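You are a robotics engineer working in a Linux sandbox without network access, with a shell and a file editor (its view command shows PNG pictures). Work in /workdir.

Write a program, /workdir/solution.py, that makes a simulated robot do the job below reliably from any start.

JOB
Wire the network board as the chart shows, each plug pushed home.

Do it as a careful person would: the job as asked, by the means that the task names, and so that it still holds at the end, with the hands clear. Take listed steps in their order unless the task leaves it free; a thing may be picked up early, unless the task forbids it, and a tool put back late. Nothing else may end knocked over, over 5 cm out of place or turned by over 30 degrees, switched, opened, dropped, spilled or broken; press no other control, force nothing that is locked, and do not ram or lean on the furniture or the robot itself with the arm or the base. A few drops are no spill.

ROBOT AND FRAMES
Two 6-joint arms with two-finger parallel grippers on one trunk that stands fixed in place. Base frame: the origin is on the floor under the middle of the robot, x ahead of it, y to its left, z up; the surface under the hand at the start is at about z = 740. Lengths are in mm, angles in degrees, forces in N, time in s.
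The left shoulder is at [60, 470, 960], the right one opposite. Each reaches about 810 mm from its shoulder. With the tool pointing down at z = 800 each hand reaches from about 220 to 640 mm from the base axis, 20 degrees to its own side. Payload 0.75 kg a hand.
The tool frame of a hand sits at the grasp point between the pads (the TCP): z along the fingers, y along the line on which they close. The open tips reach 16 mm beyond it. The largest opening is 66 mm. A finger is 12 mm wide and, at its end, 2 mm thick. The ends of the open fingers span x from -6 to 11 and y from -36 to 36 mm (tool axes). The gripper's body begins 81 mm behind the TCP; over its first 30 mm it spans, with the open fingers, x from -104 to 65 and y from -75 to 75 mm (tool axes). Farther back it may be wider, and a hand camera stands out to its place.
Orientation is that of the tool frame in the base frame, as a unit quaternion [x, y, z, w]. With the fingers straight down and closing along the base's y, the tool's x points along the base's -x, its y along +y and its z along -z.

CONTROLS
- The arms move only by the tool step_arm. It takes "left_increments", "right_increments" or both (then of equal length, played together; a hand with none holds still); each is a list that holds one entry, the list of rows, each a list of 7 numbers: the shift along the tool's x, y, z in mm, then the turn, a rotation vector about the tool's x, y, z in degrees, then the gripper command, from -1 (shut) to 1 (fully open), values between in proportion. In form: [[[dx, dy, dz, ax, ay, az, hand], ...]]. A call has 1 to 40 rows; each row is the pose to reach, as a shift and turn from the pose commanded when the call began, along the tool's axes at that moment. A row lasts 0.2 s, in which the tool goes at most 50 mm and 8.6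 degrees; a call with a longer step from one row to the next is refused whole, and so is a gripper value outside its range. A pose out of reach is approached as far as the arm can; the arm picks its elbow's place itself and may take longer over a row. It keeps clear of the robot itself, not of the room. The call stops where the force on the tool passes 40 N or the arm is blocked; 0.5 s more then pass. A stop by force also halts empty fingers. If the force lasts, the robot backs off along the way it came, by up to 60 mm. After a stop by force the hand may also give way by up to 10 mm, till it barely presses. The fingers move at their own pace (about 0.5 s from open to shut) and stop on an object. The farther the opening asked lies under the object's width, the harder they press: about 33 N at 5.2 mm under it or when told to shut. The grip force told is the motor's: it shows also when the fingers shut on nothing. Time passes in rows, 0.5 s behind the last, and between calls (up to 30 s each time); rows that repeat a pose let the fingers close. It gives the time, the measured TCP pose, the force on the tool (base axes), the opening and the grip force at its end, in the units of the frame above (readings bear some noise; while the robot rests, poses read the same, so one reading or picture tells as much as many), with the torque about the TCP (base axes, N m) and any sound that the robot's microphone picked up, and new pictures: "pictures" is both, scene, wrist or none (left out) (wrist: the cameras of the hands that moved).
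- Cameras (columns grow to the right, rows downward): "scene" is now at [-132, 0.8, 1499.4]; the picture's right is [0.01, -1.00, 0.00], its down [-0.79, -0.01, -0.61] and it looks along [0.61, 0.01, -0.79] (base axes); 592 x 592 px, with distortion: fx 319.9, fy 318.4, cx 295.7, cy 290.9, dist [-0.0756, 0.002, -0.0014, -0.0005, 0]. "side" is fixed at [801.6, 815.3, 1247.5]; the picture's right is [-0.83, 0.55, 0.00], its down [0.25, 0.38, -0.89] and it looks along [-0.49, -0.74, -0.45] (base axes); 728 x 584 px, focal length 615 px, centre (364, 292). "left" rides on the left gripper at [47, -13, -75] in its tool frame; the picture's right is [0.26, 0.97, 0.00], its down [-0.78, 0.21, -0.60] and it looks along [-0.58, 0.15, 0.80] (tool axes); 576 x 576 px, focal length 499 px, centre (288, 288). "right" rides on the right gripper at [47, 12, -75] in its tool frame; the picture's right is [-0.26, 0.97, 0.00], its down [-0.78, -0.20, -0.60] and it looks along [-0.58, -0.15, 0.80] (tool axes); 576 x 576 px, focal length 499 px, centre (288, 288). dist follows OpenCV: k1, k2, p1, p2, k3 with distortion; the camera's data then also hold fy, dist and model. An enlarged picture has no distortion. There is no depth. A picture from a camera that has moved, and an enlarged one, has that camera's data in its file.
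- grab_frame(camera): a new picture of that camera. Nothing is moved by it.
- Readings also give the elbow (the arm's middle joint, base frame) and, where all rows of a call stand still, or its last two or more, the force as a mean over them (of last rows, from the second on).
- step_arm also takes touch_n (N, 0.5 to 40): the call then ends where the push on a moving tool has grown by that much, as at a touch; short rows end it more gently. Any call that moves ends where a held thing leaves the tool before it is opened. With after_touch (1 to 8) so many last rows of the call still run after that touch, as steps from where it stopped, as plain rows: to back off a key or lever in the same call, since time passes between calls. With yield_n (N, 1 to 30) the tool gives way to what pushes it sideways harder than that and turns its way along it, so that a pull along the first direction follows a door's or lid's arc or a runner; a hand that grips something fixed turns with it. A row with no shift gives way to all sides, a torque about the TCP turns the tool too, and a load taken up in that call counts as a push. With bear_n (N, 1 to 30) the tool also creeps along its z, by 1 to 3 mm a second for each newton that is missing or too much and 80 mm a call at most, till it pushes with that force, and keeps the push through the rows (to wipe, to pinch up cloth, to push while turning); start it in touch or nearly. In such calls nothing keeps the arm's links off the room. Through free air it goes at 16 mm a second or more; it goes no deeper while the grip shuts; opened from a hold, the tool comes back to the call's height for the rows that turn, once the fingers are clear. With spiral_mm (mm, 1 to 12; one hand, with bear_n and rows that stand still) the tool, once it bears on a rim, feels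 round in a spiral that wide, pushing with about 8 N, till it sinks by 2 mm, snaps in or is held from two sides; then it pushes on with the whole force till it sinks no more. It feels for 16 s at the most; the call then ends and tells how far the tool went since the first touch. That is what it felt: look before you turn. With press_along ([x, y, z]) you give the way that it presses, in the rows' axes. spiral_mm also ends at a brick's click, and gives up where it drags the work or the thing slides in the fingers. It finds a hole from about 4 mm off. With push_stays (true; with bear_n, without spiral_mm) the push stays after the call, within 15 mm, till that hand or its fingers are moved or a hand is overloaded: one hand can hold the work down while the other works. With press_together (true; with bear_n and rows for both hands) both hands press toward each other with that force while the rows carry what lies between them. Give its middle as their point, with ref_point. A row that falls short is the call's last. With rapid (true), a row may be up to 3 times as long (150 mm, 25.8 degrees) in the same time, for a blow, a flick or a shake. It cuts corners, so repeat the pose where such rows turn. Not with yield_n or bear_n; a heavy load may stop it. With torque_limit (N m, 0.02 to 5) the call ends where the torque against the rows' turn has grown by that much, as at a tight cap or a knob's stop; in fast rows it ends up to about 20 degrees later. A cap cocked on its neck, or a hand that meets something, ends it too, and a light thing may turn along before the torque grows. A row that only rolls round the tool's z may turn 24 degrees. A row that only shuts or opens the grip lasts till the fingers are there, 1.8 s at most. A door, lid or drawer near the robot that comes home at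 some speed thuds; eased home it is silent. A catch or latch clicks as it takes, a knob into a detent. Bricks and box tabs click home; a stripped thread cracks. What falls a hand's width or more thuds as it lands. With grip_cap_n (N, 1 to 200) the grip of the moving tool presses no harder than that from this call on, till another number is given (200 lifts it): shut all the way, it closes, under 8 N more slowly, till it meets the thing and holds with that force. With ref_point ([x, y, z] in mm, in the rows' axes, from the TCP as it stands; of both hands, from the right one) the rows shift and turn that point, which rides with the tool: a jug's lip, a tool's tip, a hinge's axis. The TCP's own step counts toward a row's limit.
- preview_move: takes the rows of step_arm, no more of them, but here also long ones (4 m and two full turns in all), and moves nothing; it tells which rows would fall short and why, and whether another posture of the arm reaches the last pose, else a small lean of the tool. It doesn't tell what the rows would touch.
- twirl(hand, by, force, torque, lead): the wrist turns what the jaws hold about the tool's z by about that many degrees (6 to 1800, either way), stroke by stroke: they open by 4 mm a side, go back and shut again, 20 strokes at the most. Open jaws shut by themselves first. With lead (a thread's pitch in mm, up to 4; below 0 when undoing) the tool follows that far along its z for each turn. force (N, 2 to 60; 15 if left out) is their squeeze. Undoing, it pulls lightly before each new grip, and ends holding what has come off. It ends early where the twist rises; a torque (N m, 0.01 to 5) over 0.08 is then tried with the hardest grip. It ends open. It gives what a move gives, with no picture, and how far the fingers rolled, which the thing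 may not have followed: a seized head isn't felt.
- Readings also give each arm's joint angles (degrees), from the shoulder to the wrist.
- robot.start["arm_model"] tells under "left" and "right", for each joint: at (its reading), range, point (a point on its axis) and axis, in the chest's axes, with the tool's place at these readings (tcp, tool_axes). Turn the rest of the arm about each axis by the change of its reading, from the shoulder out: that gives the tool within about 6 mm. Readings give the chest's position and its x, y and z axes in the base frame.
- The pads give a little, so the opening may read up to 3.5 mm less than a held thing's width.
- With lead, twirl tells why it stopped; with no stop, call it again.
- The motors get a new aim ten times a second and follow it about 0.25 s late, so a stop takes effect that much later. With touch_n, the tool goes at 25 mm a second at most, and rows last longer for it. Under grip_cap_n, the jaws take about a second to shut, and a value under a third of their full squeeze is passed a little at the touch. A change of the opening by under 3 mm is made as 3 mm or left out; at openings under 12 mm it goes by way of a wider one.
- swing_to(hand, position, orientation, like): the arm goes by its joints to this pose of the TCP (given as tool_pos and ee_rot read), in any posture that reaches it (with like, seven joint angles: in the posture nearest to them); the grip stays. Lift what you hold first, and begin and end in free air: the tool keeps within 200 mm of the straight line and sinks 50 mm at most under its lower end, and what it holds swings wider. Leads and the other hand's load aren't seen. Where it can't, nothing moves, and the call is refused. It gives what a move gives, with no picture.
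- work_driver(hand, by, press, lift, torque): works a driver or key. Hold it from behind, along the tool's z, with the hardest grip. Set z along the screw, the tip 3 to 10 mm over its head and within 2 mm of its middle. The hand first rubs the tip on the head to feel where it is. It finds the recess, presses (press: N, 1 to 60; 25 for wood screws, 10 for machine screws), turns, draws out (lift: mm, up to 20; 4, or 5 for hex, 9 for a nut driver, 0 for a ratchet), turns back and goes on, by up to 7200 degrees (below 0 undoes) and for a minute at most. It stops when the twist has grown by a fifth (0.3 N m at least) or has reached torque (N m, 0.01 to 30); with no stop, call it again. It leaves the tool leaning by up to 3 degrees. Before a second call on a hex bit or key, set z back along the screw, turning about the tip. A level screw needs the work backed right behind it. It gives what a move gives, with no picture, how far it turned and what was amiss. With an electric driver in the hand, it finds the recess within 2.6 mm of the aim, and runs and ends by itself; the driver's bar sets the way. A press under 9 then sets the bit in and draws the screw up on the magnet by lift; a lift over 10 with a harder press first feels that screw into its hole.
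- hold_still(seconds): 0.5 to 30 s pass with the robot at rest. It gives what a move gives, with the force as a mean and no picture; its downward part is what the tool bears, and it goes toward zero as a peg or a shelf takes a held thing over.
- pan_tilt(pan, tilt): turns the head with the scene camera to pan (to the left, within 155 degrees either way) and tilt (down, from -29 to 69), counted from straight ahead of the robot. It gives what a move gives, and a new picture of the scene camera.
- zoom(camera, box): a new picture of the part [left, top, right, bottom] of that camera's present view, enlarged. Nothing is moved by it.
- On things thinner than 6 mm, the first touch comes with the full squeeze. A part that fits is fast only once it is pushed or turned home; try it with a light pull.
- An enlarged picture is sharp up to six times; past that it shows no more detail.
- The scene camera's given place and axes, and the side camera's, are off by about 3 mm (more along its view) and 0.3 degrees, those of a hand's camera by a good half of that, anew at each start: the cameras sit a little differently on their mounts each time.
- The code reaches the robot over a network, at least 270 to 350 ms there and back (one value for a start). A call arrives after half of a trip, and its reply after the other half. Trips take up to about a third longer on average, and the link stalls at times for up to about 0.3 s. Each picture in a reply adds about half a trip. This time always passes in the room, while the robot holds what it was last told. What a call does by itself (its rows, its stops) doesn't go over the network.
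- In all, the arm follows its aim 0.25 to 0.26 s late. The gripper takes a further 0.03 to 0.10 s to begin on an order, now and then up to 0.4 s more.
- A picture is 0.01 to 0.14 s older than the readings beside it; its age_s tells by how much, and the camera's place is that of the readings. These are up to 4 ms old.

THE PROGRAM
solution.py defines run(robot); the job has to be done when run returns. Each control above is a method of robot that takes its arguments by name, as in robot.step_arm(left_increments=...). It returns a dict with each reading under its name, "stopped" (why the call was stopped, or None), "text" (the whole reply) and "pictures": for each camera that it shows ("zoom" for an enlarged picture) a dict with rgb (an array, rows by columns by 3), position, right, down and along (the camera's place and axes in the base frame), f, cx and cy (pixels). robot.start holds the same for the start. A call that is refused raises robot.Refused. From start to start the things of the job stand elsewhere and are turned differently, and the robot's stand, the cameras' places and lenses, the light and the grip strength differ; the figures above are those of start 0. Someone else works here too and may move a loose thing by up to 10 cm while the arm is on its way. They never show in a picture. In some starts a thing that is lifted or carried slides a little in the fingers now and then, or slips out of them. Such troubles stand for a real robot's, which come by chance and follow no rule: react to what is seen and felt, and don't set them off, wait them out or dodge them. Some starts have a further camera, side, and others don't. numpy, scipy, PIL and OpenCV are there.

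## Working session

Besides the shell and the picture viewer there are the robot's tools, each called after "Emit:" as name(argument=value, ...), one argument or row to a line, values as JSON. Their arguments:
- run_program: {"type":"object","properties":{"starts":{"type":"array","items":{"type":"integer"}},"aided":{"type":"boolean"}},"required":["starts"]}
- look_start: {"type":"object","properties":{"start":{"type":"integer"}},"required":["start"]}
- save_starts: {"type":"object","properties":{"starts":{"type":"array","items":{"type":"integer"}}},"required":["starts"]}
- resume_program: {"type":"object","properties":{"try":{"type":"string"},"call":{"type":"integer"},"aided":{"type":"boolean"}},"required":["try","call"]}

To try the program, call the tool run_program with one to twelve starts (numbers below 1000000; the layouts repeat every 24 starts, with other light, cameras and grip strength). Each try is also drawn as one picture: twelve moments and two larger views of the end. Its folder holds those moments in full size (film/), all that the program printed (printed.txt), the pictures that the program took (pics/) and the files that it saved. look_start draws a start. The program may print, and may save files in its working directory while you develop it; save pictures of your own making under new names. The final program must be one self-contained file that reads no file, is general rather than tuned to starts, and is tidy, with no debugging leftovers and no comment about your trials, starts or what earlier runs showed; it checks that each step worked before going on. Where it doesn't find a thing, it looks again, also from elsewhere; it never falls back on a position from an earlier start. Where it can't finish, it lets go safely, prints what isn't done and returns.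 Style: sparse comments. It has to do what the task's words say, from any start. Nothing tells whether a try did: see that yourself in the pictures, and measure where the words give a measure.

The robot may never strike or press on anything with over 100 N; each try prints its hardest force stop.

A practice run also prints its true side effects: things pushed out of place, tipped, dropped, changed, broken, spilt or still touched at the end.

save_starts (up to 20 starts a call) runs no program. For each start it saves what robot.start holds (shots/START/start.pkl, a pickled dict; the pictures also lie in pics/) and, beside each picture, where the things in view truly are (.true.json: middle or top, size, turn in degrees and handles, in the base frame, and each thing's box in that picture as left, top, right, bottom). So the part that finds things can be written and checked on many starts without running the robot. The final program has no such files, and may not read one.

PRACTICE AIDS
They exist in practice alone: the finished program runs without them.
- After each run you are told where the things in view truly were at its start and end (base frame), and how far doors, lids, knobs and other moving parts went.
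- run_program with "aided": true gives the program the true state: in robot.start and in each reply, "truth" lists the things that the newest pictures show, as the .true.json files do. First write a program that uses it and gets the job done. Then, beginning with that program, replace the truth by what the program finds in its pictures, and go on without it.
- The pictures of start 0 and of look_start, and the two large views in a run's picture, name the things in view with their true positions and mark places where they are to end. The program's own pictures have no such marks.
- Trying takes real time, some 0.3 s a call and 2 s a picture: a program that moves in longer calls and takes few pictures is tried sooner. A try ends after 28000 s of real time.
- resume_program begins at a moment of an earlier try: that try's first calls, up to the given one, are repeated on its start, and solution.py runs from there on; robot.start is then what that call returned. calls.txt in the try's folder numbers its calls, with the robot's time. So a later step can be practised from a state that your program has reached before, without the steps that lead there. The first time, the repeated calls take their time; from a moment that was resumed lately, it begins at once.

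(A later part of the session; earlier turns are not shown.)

```bash
cd /workdir && wc -l src/*.py && cat src/g_job.py
```

```text
  218 src/a_geom.py
  141 src/b_models.py
  305 src/c_arm.py
  113 src/d_plan.py
  400 src/e_skills.py
  305 src/f_survey.py
  316 src/g_job.py
 1798 total


# ---------------------------------------------------------------- the job

SOCKET_NAMES = ("modem 9 V", "modem LAN", "router WAN", "router 12 V", "router LAN 1", "router LAN 2",
                "battery 9 V", "battery 12 V", "battery 5 V", "drive LAN", "drive 5 V", "hub LAN")
# The wiring chart: each lead's colour with its left and right socket, and a rank that keeps loose plugs uncovered.
WIRES = {("black", 0, 6): 0, ("black", 3, 7): 16, ("black", 8, 10): 32,
         ("green", 5, 11): 52, ("yellow", 4, 9): 52, ("blue", 1, 2): 80}
HEAD_ANGLES = ((0, 52), (0, 52), (5, 56), (-5, 47))
Step = namedtuple("Step", "cost wire name plug action")


def rightful_socket(plug, lead, left, right):
    """The socket for this plug with which the lead does not cross itself."""
    apart = lead[-1].middle - lead[0].middle
    ahead = lead[0].pose[:3, 0] + lead[-1].pose[:3, 0] if abs(apart[1]) < 150 else (1, 0, 0)
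    return left if (np.cross(ahead, apart)[2] < 0) == (plug is lead[0]) else right


def resting_place(chart, arm, grip, taker, yaw, tether, length=CABLE_LENGTH):
    """The tool's pose for laying a plug down clear of the leads, heading about yaw, well within the taker's reach."""
    board = arm.rig.board
    poses = np.array([shift(x, y, TABLE_Z + 7) @ turn(z=yaw + more)
                      for x in range(260, 480, 12) for y in range(-330, 331, 15) for more in (-40, -20, 0, 20, 40)])
    at, ahead = poses[:, :3, 3], poses[:, :3, 0]
    room = ndimage.distance_transform_edt((chart.clutter < 0.5) & (chart.seen > 0.5)).astype(np.float32)
    room = np.min([on_map(room, at - back * ahead) for back in (-5, 12, 30)], 0)
    cost = (6 * ramp(room, 35, 5) + 8 * ramp(taker.spare(poses @ hold(POWER, 30)), 120, -120)
            + np.abs(wrap(heading(ahead.T) - yaw)) / 30 + 2 * ramp(carry(inverse(board), at)[:, 0], -130, -70))
    near_edge = ramp((at - 100 * ahead)[:, 0], 280, 180) + ramp(at[:, 0], 310, 260)
    if tether is None:
        cost += 3 * near_edge
    else:
        cost += near_edge + 30 * ramp(norm((poses @ grip)[:, :3, 3] - tether.middle), length - 100, length + 50)
    tools = (poses @ grip)[np.argsort(cost)]
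    for tool in tools[arm.spare(tools) > 15][:300]:
        if (clearance(tool, PICK_OPENING, board) > 8 and can_reach(arm, tool, shift(z=75) @ tool)
                and abs(arm.posture(tool)[4]) > STRAIGHT + 3):
            log('rest at', ypr(tool @ inverse(grip)))  #D
            return tool
    raise Setback("there is no place to lay the plug down")


class Job:
    def __init__(self, robot):
        self.rig = Rig(robot)
        self.place = self.chart = self.wire = None
        self.leads, self.refuted, self.seated = [], [], {}
        self.entered, self.snapped, self.caught, self.freed, self.ready = set(), set(), set(), set(), set()
        self.tries = Counter()

    def calibrate(self, arm):
        """Learns the camera's mount and the joints' offsets from three looks at the board."""
        rig, sound = self.rig, []
        arm.set_grip(66)
        for x, y, z, yaw, pitch in ((-100, 200, 110, 0, 25), (-100, 270, 110, -30, 25), (-70, 130, 80, 5, 35)):
            tool = rig.board @ shift(x, y * arm.outward, z) @ aim(yaw * arm.outward, pitch)
            if can_reach(arm, tool):
                arm.travel(tool, look=True, rest=1)
                if sound or arm.find_mount():
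                    sound.append(rig.sight_board(arm, arm.view(rig.now["pictures"][arm.side]), 80).support() > 0.45)
        log('calibrate', arm.side, sound, arm.offsets, rig.state[12:])  #D
        park(arm)
        if sum(sound) < 2:
            raise Setback(f"the {arm.side} hand's camera does not see the board")
        self.ready.add(arm)

    def track_board(self, views):
        place, support = find_board(views, *([] if self.place is None else [self.place]))
        log('board seen', place, support, self.rig.state[12:])  #D
        if support < 0.4:
            raise Setback("the board is not seen")
        if self.place is None:
            self.rig.state[12:] = self.place = place
        elif (np.abs(place - self.place) > (3, 3, 0.5)).any():
            self.rig.state[12:] += place - self.place
            self.rig.cover[12:, 12:] += np.diag([9, 9, 0.3])
            self.place = place

    def hand_views(self):
        """Looks with the hands' cameras at the strip of table that the robot hides from its head."""
        views = []
        for arm in self.rig.arms:
            arm.set_grip(66)
            for y in (480, 310, 140):
                tool = shift(290, y * arm.outward, 920) @ aim(-105 * arm.outward, -10)
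                if can_reach(arm, tool):
                    views.append(arm.travel(tool, look=True, rest=1))
            park(arm)
        return views

    def survey(self, attempt=0):
        """Finds the board, checks the seated plugs and pairs up the loose ones; later attempts look from elsewhere."""
        rig = self.rig
        views = scene_views(rig, *HEAD_ANGLES[attempt % len(HEAD_ANGLES)])
        self.track_board(views)
        for arm in rig.arms:
            if arm not in self.ready:
                self.calibrate(arm)
        for view in views:
            view.pose = shift(*rig.state[12:14] - self.place[:2]) @ view.pose
        close = self.hand_views() if attempt else []
        for view in views + close:
            for pose, blocks in ((shift(5), PLATE), (rig.board, BOARD_BLOCKS), (rig.board @ shift(25), BASKET)):
                hide_blocks(view, pose, blocks)
        self.chart = chart = Chart(views, close)
        ends = [Plug(colour, socket_pose(rig.board, socket), socket=socket)
                for colour, *sockets in WIRES for socket in sockets if socket in self.entered]
        self.seated = {plug.socket: plug for plug in ends if chart.shows_cable(plug)}
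        leads = []
        for colour in chart.layers:
            wires = [self.ends(wire) for wire in WIRES if wire[0] == colour]
            finished, begun = [ends for ends in wires if len(ends) == 2], [ends[0] for ends in wires if len(ends) == 1]
            if len(finished) < len(wires):
                leads += find_leads(chart, colour, len(wires) - len(finished), finished, begun, self.leads, self.refuted)
        self.leads = leads
        debug_survey(self)  #D

    def ends(self, wire):
        return [self.seated[socket] for socket in wire[1:] if socket in self.seated]

    def open_wires(self):
        return [wire for wire in WIRES if not set(wire[1:]) <= self.snapped & set(self.seated)]

    def take(self, plug, arm, pitch, lean):
        crowded = self.chart.crowding(plug.pose @ shift(-13), plug.shape.height / 2 + 5).mean() > 0.12
        opening = PICK_OPENING if not crowded else 15 if plug.shape is POWER else 23
        return pick(arm, plug.shape, self.chart.true_pose(plug), pitch, lean, opening)

    def free(self, plug, arm):
        """A network lead begins under the finished ones and would wrap round them if carried straight across."""
        if plug.shape is NETWORK and plug.colour not in self.freed:
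            hoist(arm)
            self.freed.add(plug.colour)

    def plug_in(self, plug, socket, arm, pitches, pitch, lean, way):
        load = self.take(plug, arm, pitch, lean)
        self.free(plug, arm)
        for _ in range(2):
            if plug.shape is NETWORK and not (load.upright and min(pitches) - 4 < load.pitch < max(pitches) + 4):
                load = regrip(load, pitches[0], way)
        if not load.upright:
            raise Setback("the plug could not be turned upright")
        self.push(socket, partial(insert, load, socket))
        plug.pose = socket_pose(self.rig.board, socket)

    def push(self, socket, action):
        """Runs an action that leaves a plug in the socket, and notes whether it was heard to snap home."""
        snaps = self.rig.snaps
        self.snapped.discard(socket)
        try:
            action()
            self.entered.add(socket)
        except Missing:
            self.entered.discard(socket)
            raise
        finally:
            if self.rig.snaps > snaps:
                self.snapped.add(socket)
                self.entered.add(socket)
                self.rig.snags = 0

    def tow(self, plug, arm, pitch, lean, taker, tether, behind):
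        """Moves a plug, held by its body or just behind it, to where the arm that is to push it in can take it."""
        yaw = np.clip(plug.yaw, -70, 70) if taker is arm else 75 * taker.outward
        grip = shift(-behind) @ hold(plug.shape, pitch)
        tool = resting_place(self.chart, arm, shift(z=plug.shape.height / 2 - 7) @ grip, taker, yaw, tether)
        if behind:
            grasp(arm, plug.shape, self.chart.true_pose(plug), pitch, lean, 13, behind)
            lift_cable(arm)
        else:
            self.take(plug, arm, pitch, lean)
        self.free(plug, arm)
        put_down(arm, tool)
        plug.pose = tool @ inverse(grip)

    def drag(self, course, taker, tether):
        """Draws a plug that cannot be gripped into the open by its cable; the course begins at that plug."""
        for index in range(2, len(course) - 15):
            yaw = heading(course[index - 1] - course[index + 1])
            pose = shift(*course[index], TABLE_Z + 7) @ turn(z=yaw)
            if on_map(self.chart.clutter * self.chart.seen, course[index]) < 0.5 or self.chart.crowding(pose, 9).mean() > 0.05:
                continue
            for arm, flip, pitch in product((taker, taker.other), (0, 180), (10, 30)):
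                grip = aim(flip, pitch) @ inverse(FINGERTIP)
                tool = pose @ shift(z=-7) @ grip
                descent = [shift(z=up) @ tool for up in range(0, 101, 25)]
                if all(clearance(at, PICK_OPENING, self.rig.board) > 8 and can_reach(arm, at)
                       and abs(arm.posture(at)[4]) > STRAIGHT for at in descent):
                    ahead = min(25 + index * Trace.STEP, 90)
                    goal = resting_place(self.chart, arm, shift(-ahead, 0, -4) @ grip, taker,
                                         yaw - np.clip(yaw - np.clip(yaw, -70, 70), -90, 90),
                                         tether, (len(course) - index) * Trace.STEP)
                    take_cable(arm, tool)
                    return put_down(arm, goal)
        raise Setback("the cable offers no free place to grip")

    def let_go(self):
        """Empties both hands, laying down a plug that is held, and takes them out of the way."""
        for arm in sorted(self.rig.arms, key=lambda arm: arm.load is not None):
            load, arm.load = arm.load, None
            if arm.holding and arm.pose[2, 3] > TABLE_Z + 30 and (load or arm.taken_at is not None):
                if load:
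                    arm.glide(load.tool(load.pose @ shift(-20)), afresh=True)
                    grip = hold(load.shape, np.clip(load.pitch, -30, 45))
                    tool = resting_place(self.chart, arm, grip, arm, 0, next(iter(self.ends(self.wire)), None))
                else:
                    tool, arm.taken_at = shift(z=3) @ arm.taken_at, None
                put_down(arm, tool)
            if arm.grip == -1:
                arm.jaws(PICK_OPENING)
            if hands_apart(arm.pose, arm.other.pose) < 60:
                arm.glide(arm.pose @ shift(z=-60), pace=15, afresh=True)
            arm.taken_at = None
            park(arm)

    def moves(self, plug, socket, mate, tether):
        """The ways (cost, name, action) to bring this plug nearer to its socket."""
        pushers, moves = find_pushers(self.rig, socket), []
        if not pushers:
            return []
        taker = next(iter(pushers))
        crowd = 20 * self.chart.crowding(plug.pose @ shift(-13), plug.shape.height / 2 + 6).mean()
        for arm, pitches in pushers.items():
            for cost, *grip in grips(arm, plug.shape, plug.pose, pitches if plug.shape is POWER else REGRIP_PITCHES)[:1]:
                moves.append((crowd + cost / 4 + (arm is not taker), f"plug in {arm.side}",
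                              partial(self.plug_in, plug, socket, arm, pitches, *grip, 1 if socket > mate else -1)))
        detour = 6 if moves else 0
        if plug.shape is NETWORK and tether is None and abs(SOCKET_Y[socket]) > abs(SOCKET_Y[mate]) and moves:
            return []  # the inner end goes first, or the cable would not reach to where the hands meet
        behind = plug.shape.tail - 10
        by_cable = 6 + np.sort(self.chart.crowding(plug.pose @ shift(-plug.shape.tail), 7)) @ (25, 2.5)
        for arm, (name, back, dear) in product(self.rig.arms, (("tow", 0, detour + crowd), ("pull", behind, by_cable))):
            for cost, *grip in grips(arm, plug.shape, plug.pose @ shift(-back), TOW_PITCHES)[:1]:
                moves.append((dear + cost / 4, name, partial(self.tow, plug, arm, *grip, taker, tether, back)))
        return moves + [(-6 if socket in self.caught else 9, "drag", partial(self.drag, plug.cable, taker, tether))]

    def steps(self, wire):
        """All that could be done next for this wire."""
        colour, left, right = wire
        ends = self.ends(wire)
        rank = -8 if ends or wire == self.wire else WIRES[wire]
        for end in ends:
            for arm, pitches in find_pushers(self.rig, end.socket).items() if end.socket not in self.snapped else ():
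                action = partial(push_again, arm, end.shape, end.socket, pitches[0])
                yield Step(rank - 6, wire, (end.socket, f"push {arm.side}"), None, partial(self.push, end.socket, action))
        tether = ends[0] if ends else None
        leads = [lead for lead in self.leads if lead[0].colour == colour]
        if len(ends) == 2 or (not ends and any(lead[0].socket is not None for lead in leads)):
            return
        leads = [lead for lead in leads if tether in (None, lead[0])]
        farthest = max((plug.middle[0] for lead in leads if len(lead) == 2 for plug in lead), default=0)
        for lead in leads:
            above = [other for other in WIRES if rank >= 0 and self.chart.lies_under(lead[0], other[0])]
            base = max([rank + 2 * bool(above)] + [WIRES[other] + 8 for other in above if other in self.open_wires()])
            base += abs(farthest - max(plug.middle[0] for plug in lead)) / 8 if farthest else 0
            for plug, socket in product(lead, (left, right)):
                if plug is tether or socket in self.seated:
                    continue
                order = 0 if tether else 3 * (socket == left) + 7 * (socket != rightful_socket(plug, lead, left, right))
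                for cost, name, action in self.moves(plug, socket, left + right - socket, tether):
                    yield Step(base + order + cost, wire, (socket, name), plug, action)
            if lead == [tether]:
                socket = left + right - tether.socket
                for taker in list(find_pushers(self.rig, socket))[:1]:
                    yield Step(rank + 6, wire, (socket, "drag"), None, partial(self.drag, tether.cable[::-1], taker, tether))
        if self.tries[left, "look"] < 3:
            yield Step(rank + (18 if farthest else 3), wire, (left, "look"), None, None)

    def work(self):
        """Surveys the table and takes the cheapest step, over and over; what has been tried grows dearer."""
        attempt = 0
        for _ in range(70):
            step = None
            try:
                self.let_go()
                self.survey(attempt)
                steps = [step for wire in self.open_wires() for step in self.steps(wire)]
                if not steps:
                    return
                step = min(steps, key=lambda step: step.cost + 3.5 * self.tries[step.name])
                log('=====', *step.name, step.cost, self.tries[step.name], step.plug and ypr(step.plug.pose)[[0, 1, 3]].round(), step.action and [getattr(a, 'side', a) for a in step.action.args if isinstance(a, (int, Arm))])  #D
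                self.wire = step.wire
                self.tries[step.name] += 1
                attempt = 0 if step.action else self.tries[step.name]
                if step.action:
                    self.caught.discard(step.name[0])
                    step.action()
                    self.tries[step.wire[1], "look"] = 0
                if attempt != 1:
                    self.refuted = []
            except Setback as setback:
                print(f"trying again: {setback}")
                if step is None:
                    attempt += 1
                elif isinstance(setback, Snag):
                    self.caught.add(step.name[0])
                    self.rig.left.load = self.rig.right.load = None
                elif isinstance(setback, Missing) and step.plug:
                    self.refuted.append(step.plug)
                log('SETBACK', setback)  #D
                self.tries['all'] += 1  #D
                if self.tries['all'] > 9 or REC.t > 3300: return  #D


def run(robot):
    job = Job(robot)
    job.work()
    try:
        job.let_go()
    except Setback as setback:
        print(f"the hands could not be cleared: {setback}")
    for colour, left, right in job.open_wires():
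        print(f"not done: the {colour} lead from {SOCKET_NAMES[left]} to {SOCKET_NAMES[right]}")
    print(f"{len(job.snapped & set(job.seated))} of {len(SOCKET_NAMES)} plugs are home")
```

```bash
cd /workdir && cat src/e_skills.py
```

```text
# ---------------------------------------------------------------- handling plugs

WIGGLE = np.r_[np.sin(np.arange(1, 17) * np.pi / 4), 0, 0]


def park(arm):
    rest = shift(320, 430 * arm.outward, 1000) @ aim(0, 0)
    lift(arm, TABLE_Z + 125)
    if norm(untwist(inverse(rest) @ arm.pose)) > 30:
        arm.travel(rest, pace=45)


def feel_way(arm, tool, force=5):
    """Goes to the pose, or till something resists the hand; tells whether it did."""
    try:
        arm.glide(tool, pace=3, touch_n=force)
    except Setback:
        return True
    return False


def settle(arm, tool, within, tries=3):
    for _ in range(tries):
        arm.glide(tool, pace=5)
        if norm(arm.pose[:3, 3] - tool[:3, 3]) < within or arm.read("force")[2] > 10:
            break


def locate(views, shape, guess, reach, spread, rolls=(0,), yaws=(0,), tilts=(0,)):
    """Fits a plug to hand pictures, starting within reach (pixels) of the guess in the last of them."""
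    view, middle = views[-1], shift(-shape.body / 2)
    field, fits = gradients(view, 2), []
    for roll, tilt in product(rolls, tilts):
        def place(x):
            return guess @ middle @ twist(x) @ turn(y=tilt) @ turn(x=roll) @ inverse(middle)

        starts = []
        for yaw in yaws:
            in_camera = inverse(view.pose) @ place([0, 0, 0, 0, 0, yaw])
            score, moved = slide(view, field, shape.edges(view, in_camera), in_camera, reach)
            move = np.r_[moved / view.focal * (in_camera @ middle)[2, 3], 0] @ view.pose[:3, :3].T @ guess[:3, :3]
            starts.append((score, [*move, 0, 0, yaw]))
        fits.append(Fit(views, shape.edges, place, spread, max(starts)[1], (8, 6, 4, 3, 3), noise=2.5))
    best = max(fits, key=Fit.merit)
    note('locate', cams=[v.pose for v in views], plug=best.pose, guess=guess, net=shape is NETWORK)  #D
    log('  locate', [round(f.support(), 2) for f in fits], [round(best.support(k), 2) for k in range(3)], len(best.hit), ypr(inverse(guess) @ best.pose))  #D
    return best


class Load:
    """A plug in an arm's fingers; `held` is its pose in the tool frame."""

    def __init__(self, arm, shape, pose):
        self.arm, self.shape, self.held = arm, shape, inverse(arm.pose) @ pose
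        arm.load = self

    @property
    def pose(self):
        return self.arm.pose @ self.held

    @property
    def pitch(self):
        return np.degrees(np.arctan2(self.held[2, 0], -self.held[0, 0]))

    @property
    def upright(self):
        """Whether the fingers hold it across the side that lies level in the socket."""
        return self.shape is POWER or 12.9 < self.arm.read("opening") < 14.8

    @property
    def rolls(self):
        """The turns about its own axis that agree with the fingers' opening."""
        if self.shape is POWER or self.arm.read("opening") < 14.8:
            return [90 if self.upright else 0]
        sides = self.shape.width, self.shape.height
        off_corner = np.degrees(np.arccos(min(1, (self.arm.read("opening") + PAD_GIVE) / norm(sides))))
        return [0, 90] + [way * (heading(sides) + off) for way in (1, -1) for off in (off_corner, -off_corner)]

    def tool(self, pose):
        return pose @ inverse(self.held)

    def offset(self, socket):
        return (inverse(socket) @ self.pose)[:3, 3]

    def feel(self):
        widest = self.shape.width if self.shape is POWER else norm((self.shape.width, self.shape.height))
        if not self.shape.width - 1.4 < self.arm.read("opening") + PAD_GIVE < widest + 1:
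            raise Setback("the fingers do not hold the plug's body")

    def square(self):
        """Closing fingers centre the plug between them and turn it parallel to their pads."""
        middle = shift(-self.shape.body / 2)
        x, _, z = (self.held @ middle)[:3, 3]
        self.held = shift(x, 0, z) @ inverse(aim(0, self.pitch)) @ inverse(middle)

    def check(self, view):
        """Measures how the plug sits, allowing for a slip, and masks it in the view; tells whether it shows."""
        self.feel()
        loose = 0.3 if len(self.rolls) == 1 else 8
        fit = locate([view], self.shape, self.pose, 6, [1, 0.3, 1, loose, 1, 0.3], self.rolls)
        slipped = locate([view], self.shape, self.pose, 30, [4, 0.3, 4, loose, 10, 0.3], self.rolls,
                         tilts=[0] if fit.support() > 0.5 else (-20, 0, 20))
        if slipped.support() > fit.support() + 0.1:
            fit = slipped
        if fit.support() > 0.35:
            self.held = inverse(self.arm.pose) @ unroll(fit.pose, self.pose)[0]
        for _, outline in self.shape.hulls(view, inverse(view.pose) @ fit.pose):
            view.hide(outline)
        return fit.support() > 0.35


def unroll(pose, like):
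    """A plug's pose turned about its axis to lie like another, and the roll that this takes away."""
    roll = heading((inverse(like) @ pose)[1:3, 1])
    return pose @ turn(x=-roll), roll


def spot(view, shape, guess, rolls):
    """Finds a plug near the guess; a twisted cable may hold it tilted."""
    fit = locate([view], shape, guess, 60, [10, 10, 4, 10, 4, 12], rolls, (-12, 0, 12))
    if fit.support() < 0.7:
        fits = [locate([view], shape, guess @ turn(z=yaw), 80, [12, 12, 5, 10, 8, 12], rolls, (-9, 0, 9), (-12, 0, 15, 30))
                for yaw in (-27, 0, 27)]
        wide = max(fits, key=Fit.merit)
        log('wide', fit.support(), wide.support(), ypr(fit.pose), ypr(wide.pose))  #D
        if wide.support() > fit.support() + 0.12:
            return wide
    return fit


def grasp(arm, shape, pose, pitch, lean, opening=PICK_OPENING, behind=0, depth=None):
    """Finds the plug with the hand's camera and shuts the fingers on its body, or so far behind; gives its pose."""
    def over(back, up, ease=0):
        return level(pose, shape) @ turn(x=lean) @ shift(-back, 0, up) @ hold(shape, pitch - ease, depth=depth)

    rolls = range(0, 180, 30) if shape is NETWORK else [0]
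    arm.set_grip(PICK_OPENING + 8)
    approach = [over(20, up) for up in (100, 70) if can_reach(arm, over(20, up))]
    views = [arm.travel(*approach[:1], over(20, 40), look=True, rest=1)]
    fit = spot(views[0], shape, pose, rolls)
    if fit.support() < 0.4:
        raise Missing("the plug is not where it was seen")
    pose, _ = unroll(fit.pose, level(fit.pose, shape))
    if clearance(over(behind, 2), opening, arm.rig.board) < 0 and not depth:
        raise Setback("there is no room for the hand at the plug")
    arm.set_grip(PICK_OPENING)
    views.append(arm.glide(over(2, 15), look=True, rest=1))
    fit = locate(views, shape, pose, 12, [3, 3, 4, 10, 6, 4], rolls, tilts=(-8, 0, 8))
    backward = locate(views, shape, fit.pose @ shift(-shape.body) @ turn(z=180), 6, [3, 3, 4, 10, 5, 4])
    if fit.support() < max(0.42, backward.support()):
        raise Missing("the plug does not lie as it was seen")
    pose, tilt = fit.pose, -np.degrees(np.arcsin(fit.pose[2, 0]))
    if abs(tilt) > 6 and not behind and can_reach(arm, over(0, 0, tilt)):
        if clearance(over(0, 0, tilt), opening, arm.rig.board) > 2:
            pitch -= tilt
            arm.glide(over(0, 15))
    if opening < PICK_OPENING:
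        arm.set_grip(opening)
        settle(arm, over(behind, 12), 0.7)
    settle(arm, over(behind, -2 * (behind > 0)), 1.0)
    arm.jaws(0, rest=4)
    arm.taken_at = None if depth else arm.pose
    log('shut', arm.read('opening'), ypr(inverse(over(behind, 0)) @ arm.pose), ypr(pose))  #D
    return pose


def take_hold(arm, shape, pose):
    load = Load(arm, shape, pose)
    load.square()
    load.feel()
    return load


def pick(arm, shape, *grip):
    load = take_hold(arm, shape, grasp(arm, shape, *grip))
    load.check(arm.glide(load.tool(load.pose @ shift(z=50)), pace=12, afresh=True, look=True, rest=1))
    return load


def lift(arm, height):
    if arm.pose[2, 3] < height - 10:
        arm.rise(height - arm.pose[2, 3])


def hoist(arm):
    """Draws the held lead up and outward, from under the leads that lie on it, as far as it comes freely."""
    lift(arm, TABLE_Z + 90)
    x, y, _ = arm.pose[:3, 3]
    tops = [rigid(arm.pose[:3, :3], (ahead, np.clip(y + 140 * arm.outward, -500, 500), TABLE_Z + height))
            for height in (300, 250, 200) for ahead in (np.clip(x, 340, 420), 420, 470)]
    with suppress(Snag):
        arm.travel(*[top for top in tops if can_reach(arm, top)][:1], pace=25)


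def put_down(arm, tool):
    """Carries what the hand holds to this pose and lets go of it."""
    lift(arm, TABLE_Z + 90)
    above = [shift(z=up) @ tool for up in (220, 170, 120) if tool[2, 3] + up < arm.pose[2, 3]]
    arm.travel(next((pose for pose in above if can_reach(arm, pose)), shift(z=75) @ tool), shift(z=14) @ tool, pace=25)
    settle(arm, shift(z=2) @ tool, 2.0, 2)
    arm.jaws(PICK_OPENING)
    arm.rise(60)


def take_cable(arm, tool):
    arm.set_grip(PICK_OPENING)
    arm.travel(shift(z=100) @ tool, shift(z=15) @ tool)
    feel_way(arm, shift(z=-12) @ tool)
    arm.jaws(0, rest=4)
    arm.taken_at = arm.pose
    lift_cable(arm)


def lift_cable(arm):
    arm.glide(arm.pose @ shift(z=-45), pace=12, afresh=True)
    log('cable', arm.read('opening'))  #D
    if arm.read("opening") < 1:
        raise Setback("the fingers missed the cable")


def regrip(load, pitch, way):
    """The other hand takes a network plug by its nose, turns it upright and hands it back."""
    arm, helper, shape = load.arm, load.arm.other, load.shape
    meeting = shift(345, 40 * arm.outward, 880) @ turn(z=-110 * arm.outward)
    by_nose = shift(18) @ aim(180, 90) @ shift(-3)
    lift(arm, TABLE_Z + 100)
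    load.check(arm.travel(load.tool(meeting), pace=25, look=True, rest=1))
    pose, loose = load.pose, 1 if len(load.rolls) == 1 else 10
    helper.set_grip(PICK_OPENING + 8)
    views = [helper.travel(pose @ shift(90, 0, 30) @ by_nose, pose @ shift(35) @ by_nose, look=True, rest=1)]
    pose, _ = unroll(locate(views, shape, pose, 50, [5, 5, 5, loose, 2, 1.5], load.rolls).pose, pose)
    helper.set_grip(PICK_OPENING)
    views.append(helper.glide(pose @ shift(12) @ by_nose, look=True, rest=1))
    fit = locate(views, shape, pose, 12, [3, 3, 3, loose, 1, 1], load.rolls)
    if fit.support() < 0.35:
        raise Setback("the other hand does not see the plug")
    pose, rolled = unroll(fit.pose, pose)
    roll = 90 * (way if abs(rolled) < 15 else np.sign(rolled)) - rolled
    by_nose = turn(x=(rolled + 45) % 90 - 45) @ by_nose
    log('rolled', rolled, roll, load.rolls)  #D
    if loose > 1:
        helper.glide(pose @ shift(14) @ by_nose)
    settle(helper, pose @ by_nose, 1.0)
    between = pose @ inverse(load.pose)
    helper.jaws(0, rest=4)
    log('nose', helper.read('opening'), ypr(inverse(pose @ by_nose) @ helper.pose), arm.joints, helper.joints)  #D
    if np.abs(helper.read("opening") + PAD_GIVE - 2 * shape.solids[NOSE][:, 1:].max(0)).min() > 0.9:
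        raise Setback("the other hand missed the plug's nose")
    in_helper = inverse(helper.pose) @ between @ load.pose
    arm.jaws(PICK_OPENING + 8)
    steps = np.linspace(0, 1, 13)[1:]
    path = [helper.joints]
    for share in (1 - np.cos(np.pi * steps)) / 2:
        path.append(helper.solve(pose @ turn(x=roll * share) @ inverse(in_helper), path[-1]))
    helper.follow(path[1:])
    pose = inverse(between) @ helper.pose @ in_helper @ turn(x=-roll)
    by_body = hold(shape, pitch, depth=10)
    for _ in range(2):
        arm.set_grip(PICK_OPENING + 8)
        views = [arm.glide(pose @ shift(-4, 0, 16) @ by_body, look=True, rest=1)]
        pose = locate(views, shape, pose, 30, [3, 3, 3, 2 + loose / 2, 3, 3], [90]).pose @ turn(x=-90)
        views.append(arm.glide(pose @ by_body, look=True, rest=1))
        pose = locate(views, shape, pose, 8, [2, 2, 2, 2, 2, 2], [90]).pose @ turn(x=-90)
        settle(arm, pose @ by_body, 1.2, 2)
        arm.jaws(0, rest=4)
        log('regrip', arm.read('opening'), ypr(inverse(pose @ by_body) @ arm.pose), helper.joints)  #D
        if arm.read("opening") > 10:
            break
    helper.jaws(PICK_OPENING)
    load = take_hold(arm, shape, pose)
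    helper.glide(shift(y=70 * helper.outward) @ helper.pose, pace=20, afresh=True)
    park(helper)
    return load


class Press:
    """Presses by commanding each soft joint beyond where it stands, as far as its share of the force asks."""

    def __init__(self, arm, point):
        self.arm, self.joints = arm, arm.joints
        _, axes, points = arm.chain(self.joints)
        self.levers = np.cross(axes, point - points) / 1000

    def command(self, force, joints=None):
        joints = self.joints if joints is None else joints
        return self.arm.chain(joints - self.arm.offsets + np.clip(GIVE * (self.levers @ force), -7, 7))[0]


def brace(arm, socket, pusher):
    """Sets the shut fingertips on a box, ready to hold the board against the pushing hand."""
    tool = brace_pose(arm, socket, pusher)
    if tool is None:
        raise Setback("there is no place to hold the board")
    arm.set_grip(0)
    arm.travel(shift(z=70) @ tool, shift(z=10) @ tool)
    if not feel_way(arm, shift(z=-25) @ tool):
        raise Setback("the box to lean on is not felt")
    log('brace', (arm.pose - tool)[:3, 3], carry(inverse(arm.rig.board), tool[:3, 3]), arm.joints)  #D
    return Press(arm, (arm.pose @ FINGERTIP)[:3, 3])


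def line_up(load, socket):
    """Brings the plug's nose into the socket's mouth; gives the socket's pose as this hand sees it.
    The hand only ever advances, since each reversal of a joint costs accuracy."""
    arm, rig = load.arm, load.arm.rig
    target = push_pose(arm, rig.board, socket)
    for again in (False, True, True):
        if again:
            arm.glide(load.tool(load.pose @ shift(-14)), pace=4)
        shown = 0
        for gap, rise, reach in ((30, 20, 24), (11, 0, 24), (5, 0, 0)):
            view = arm.glide(load.tool(target @ shift(-load.shape.nose - gap, 0, rise)), afresh=gap > 20, look=True, rest=1)
            if not load.check(view) and gap < 20:
                raise Setback("the plug is not seen in the fingers")
            if clearance(load.tool(target), load.shape.height, rig.board) < 0.5:
                raise Setback("the plug has slipped too far in the fingers")
            before = inverse(target) @ load.pose  #D
            fit = rig.sight_board(arm, view, reach)
            target = push_pose(arm, fit.pose if max(fit.support(), fit.support(socket)) > 0.35 else rig.board, socket)
            log('board', fit.support(), fit.support(socket), (fit.part == socket).sum(), ypr(before), ypr(inverse(target) @ load.pose))  #D
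            note('ins', cam=arm.pose @ arm.mount, plug=load.pose @ turn(x=90), board=fit.pose, net=load.shape is NETWORK)  #D
            shown += gap < 20 and fit.support(socket) > 0.4
        if not shown:
            raise Setback("the socket is not seen")
        for _ in range(4):
            arm.glide(load.tool(target @ shift(load.offset(target)[0] + 3)))
            log('creep', load.offset(target), arm.read('force'))  #D
        if norm(load.offset(target)[1:]) < 2.3:
            break
    return target


def push_home(load, target, holder):
    """Pushes harder and harder, against the other hand's pull, and wiggles the plug till it snaps in.
    Tells whether the plug has entered the socket."""
    arm, rig, axis, snaps = load.arm, load.arm.rig, target[:3, 0], load.arm.rig.snaps
    pusher, trim, entered = Press(arm, target[:3, 3]), np.zeros(3), False

    def press(rows):
        nose, commands = target @ shift(load.offset(target)[0] + 5), {arm: [], holder.arm: []}
        for push, sway in rows:
            tool = load.tool(nose @ turn(*np.multiply((4, 0, 2), sway * (push > 10))) @ shift(-5))
            force = axis * push + (trim + (0, 0, 3.5 * sway)) * min(1, push / 10)
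            commands[arm].append(pusher.command(force, arm.solve(tool, pusher.joints)))
            commands[holder.arm].append(holder.command((0, 0, -26) - axis * 0.5 * push))
        rig.play(commands)

    try:
        holder.arm.send([holder.command((0, 0, -force)) for force in (6, 12, 18, 24)])
        for push in (4, 8, 12, 14, 16, 18, 20, 22, 24, 26, 28, 31, 34, 37):
            press([(push, sway) for sway in WIGGLE[8 * (push < 10):]])
            (depth, *aside), felt = load.offset(target), arm.read("force")
            log('push', push, ypr(inverse(target) @ load.pose), felt.round(), trim.round(), (holder.arm.pose - holder.arm.chain(holder.joints)[0])[:3, 3].round(1), holder.arm.read('force').round())  #D
            if push <= 18:
                sunk = depth + load.shape.nose
                entered = sunk > 2 and norm(aside) < max(2.4, sunk / 2)
                trim = np.clip(trim + 0.3 * (felt - axis * (felt @ axis)), -3, 3)
            if rig.snaps > snaps or depth > 11 or (push >= 18 and not entered):
                break
        press([(push * share, 0) for share in (1, 1, 0.75, 0.5, 0.25, 0)])
        holder.arm.send([holder.command((0, 0, -force)) for force in (16, 8, 0)])
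    except Setback as stop:
        print(f"the push was cut short: {stop}")
    rig.cover[12:, 12:] += np.diag([9, 9, 0.5])
    return entered or rig.snaps > snaps


def insert(load, socket):
    """Pushes the held plug into the socket and lets go of it there."""
    arm, helper, rig = load.arm, load.arm.other, load.arm.rig
    lift(arm, TABLE_Z + 90)
    for reach in (24, 60):
        target = push_pose(arm, rig.board, socket)
        view = arm.travel(load.tool(target @ shift(-70, 0, 45)), pace=25, look=True, rest=1)
        load.check(view)
        fit = rig.sight_board(arm, view, reach)
        log('first sight', fit.support())  #D
        holder = brace(helper, socket, load.tool(target))
        target = line_up(load, socket)
        if push_home(load, target, holder) or feel_way(arm, shift(*-35 * target[:3, 0]) @ arm.pose, 9):
            return leave_socket(arm)
        helper.rise(30)
    raise Setback("the plug does not enter the socket")


def push_again(arm, shape, socket, pitch):
    """Takes hold of a plug that sticks in its socket and pushes it on."""
    target = push_pose(arm, arm.rig.board, socket)
    holder = brace(arm.other, socket, target @ hold(shape, pitch))
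    load = take_hold(arm, shape, grasp(arm, shape, target @ shift(-4), pitch, unroll(target, arm.rig.board)[1], depth=8))
    push_home(load, rigid(target[:3, :3], load.pose[:3, 3]) @ shift(3), holder)
    leave_socket(arm)


def leave_socket(arm):
    arm.jaws(PICK_OPENING)
    arm.glide(shift(-15, 0, 40) @ arm.pose, afresh=True)
    arm.other.rise(30)
```

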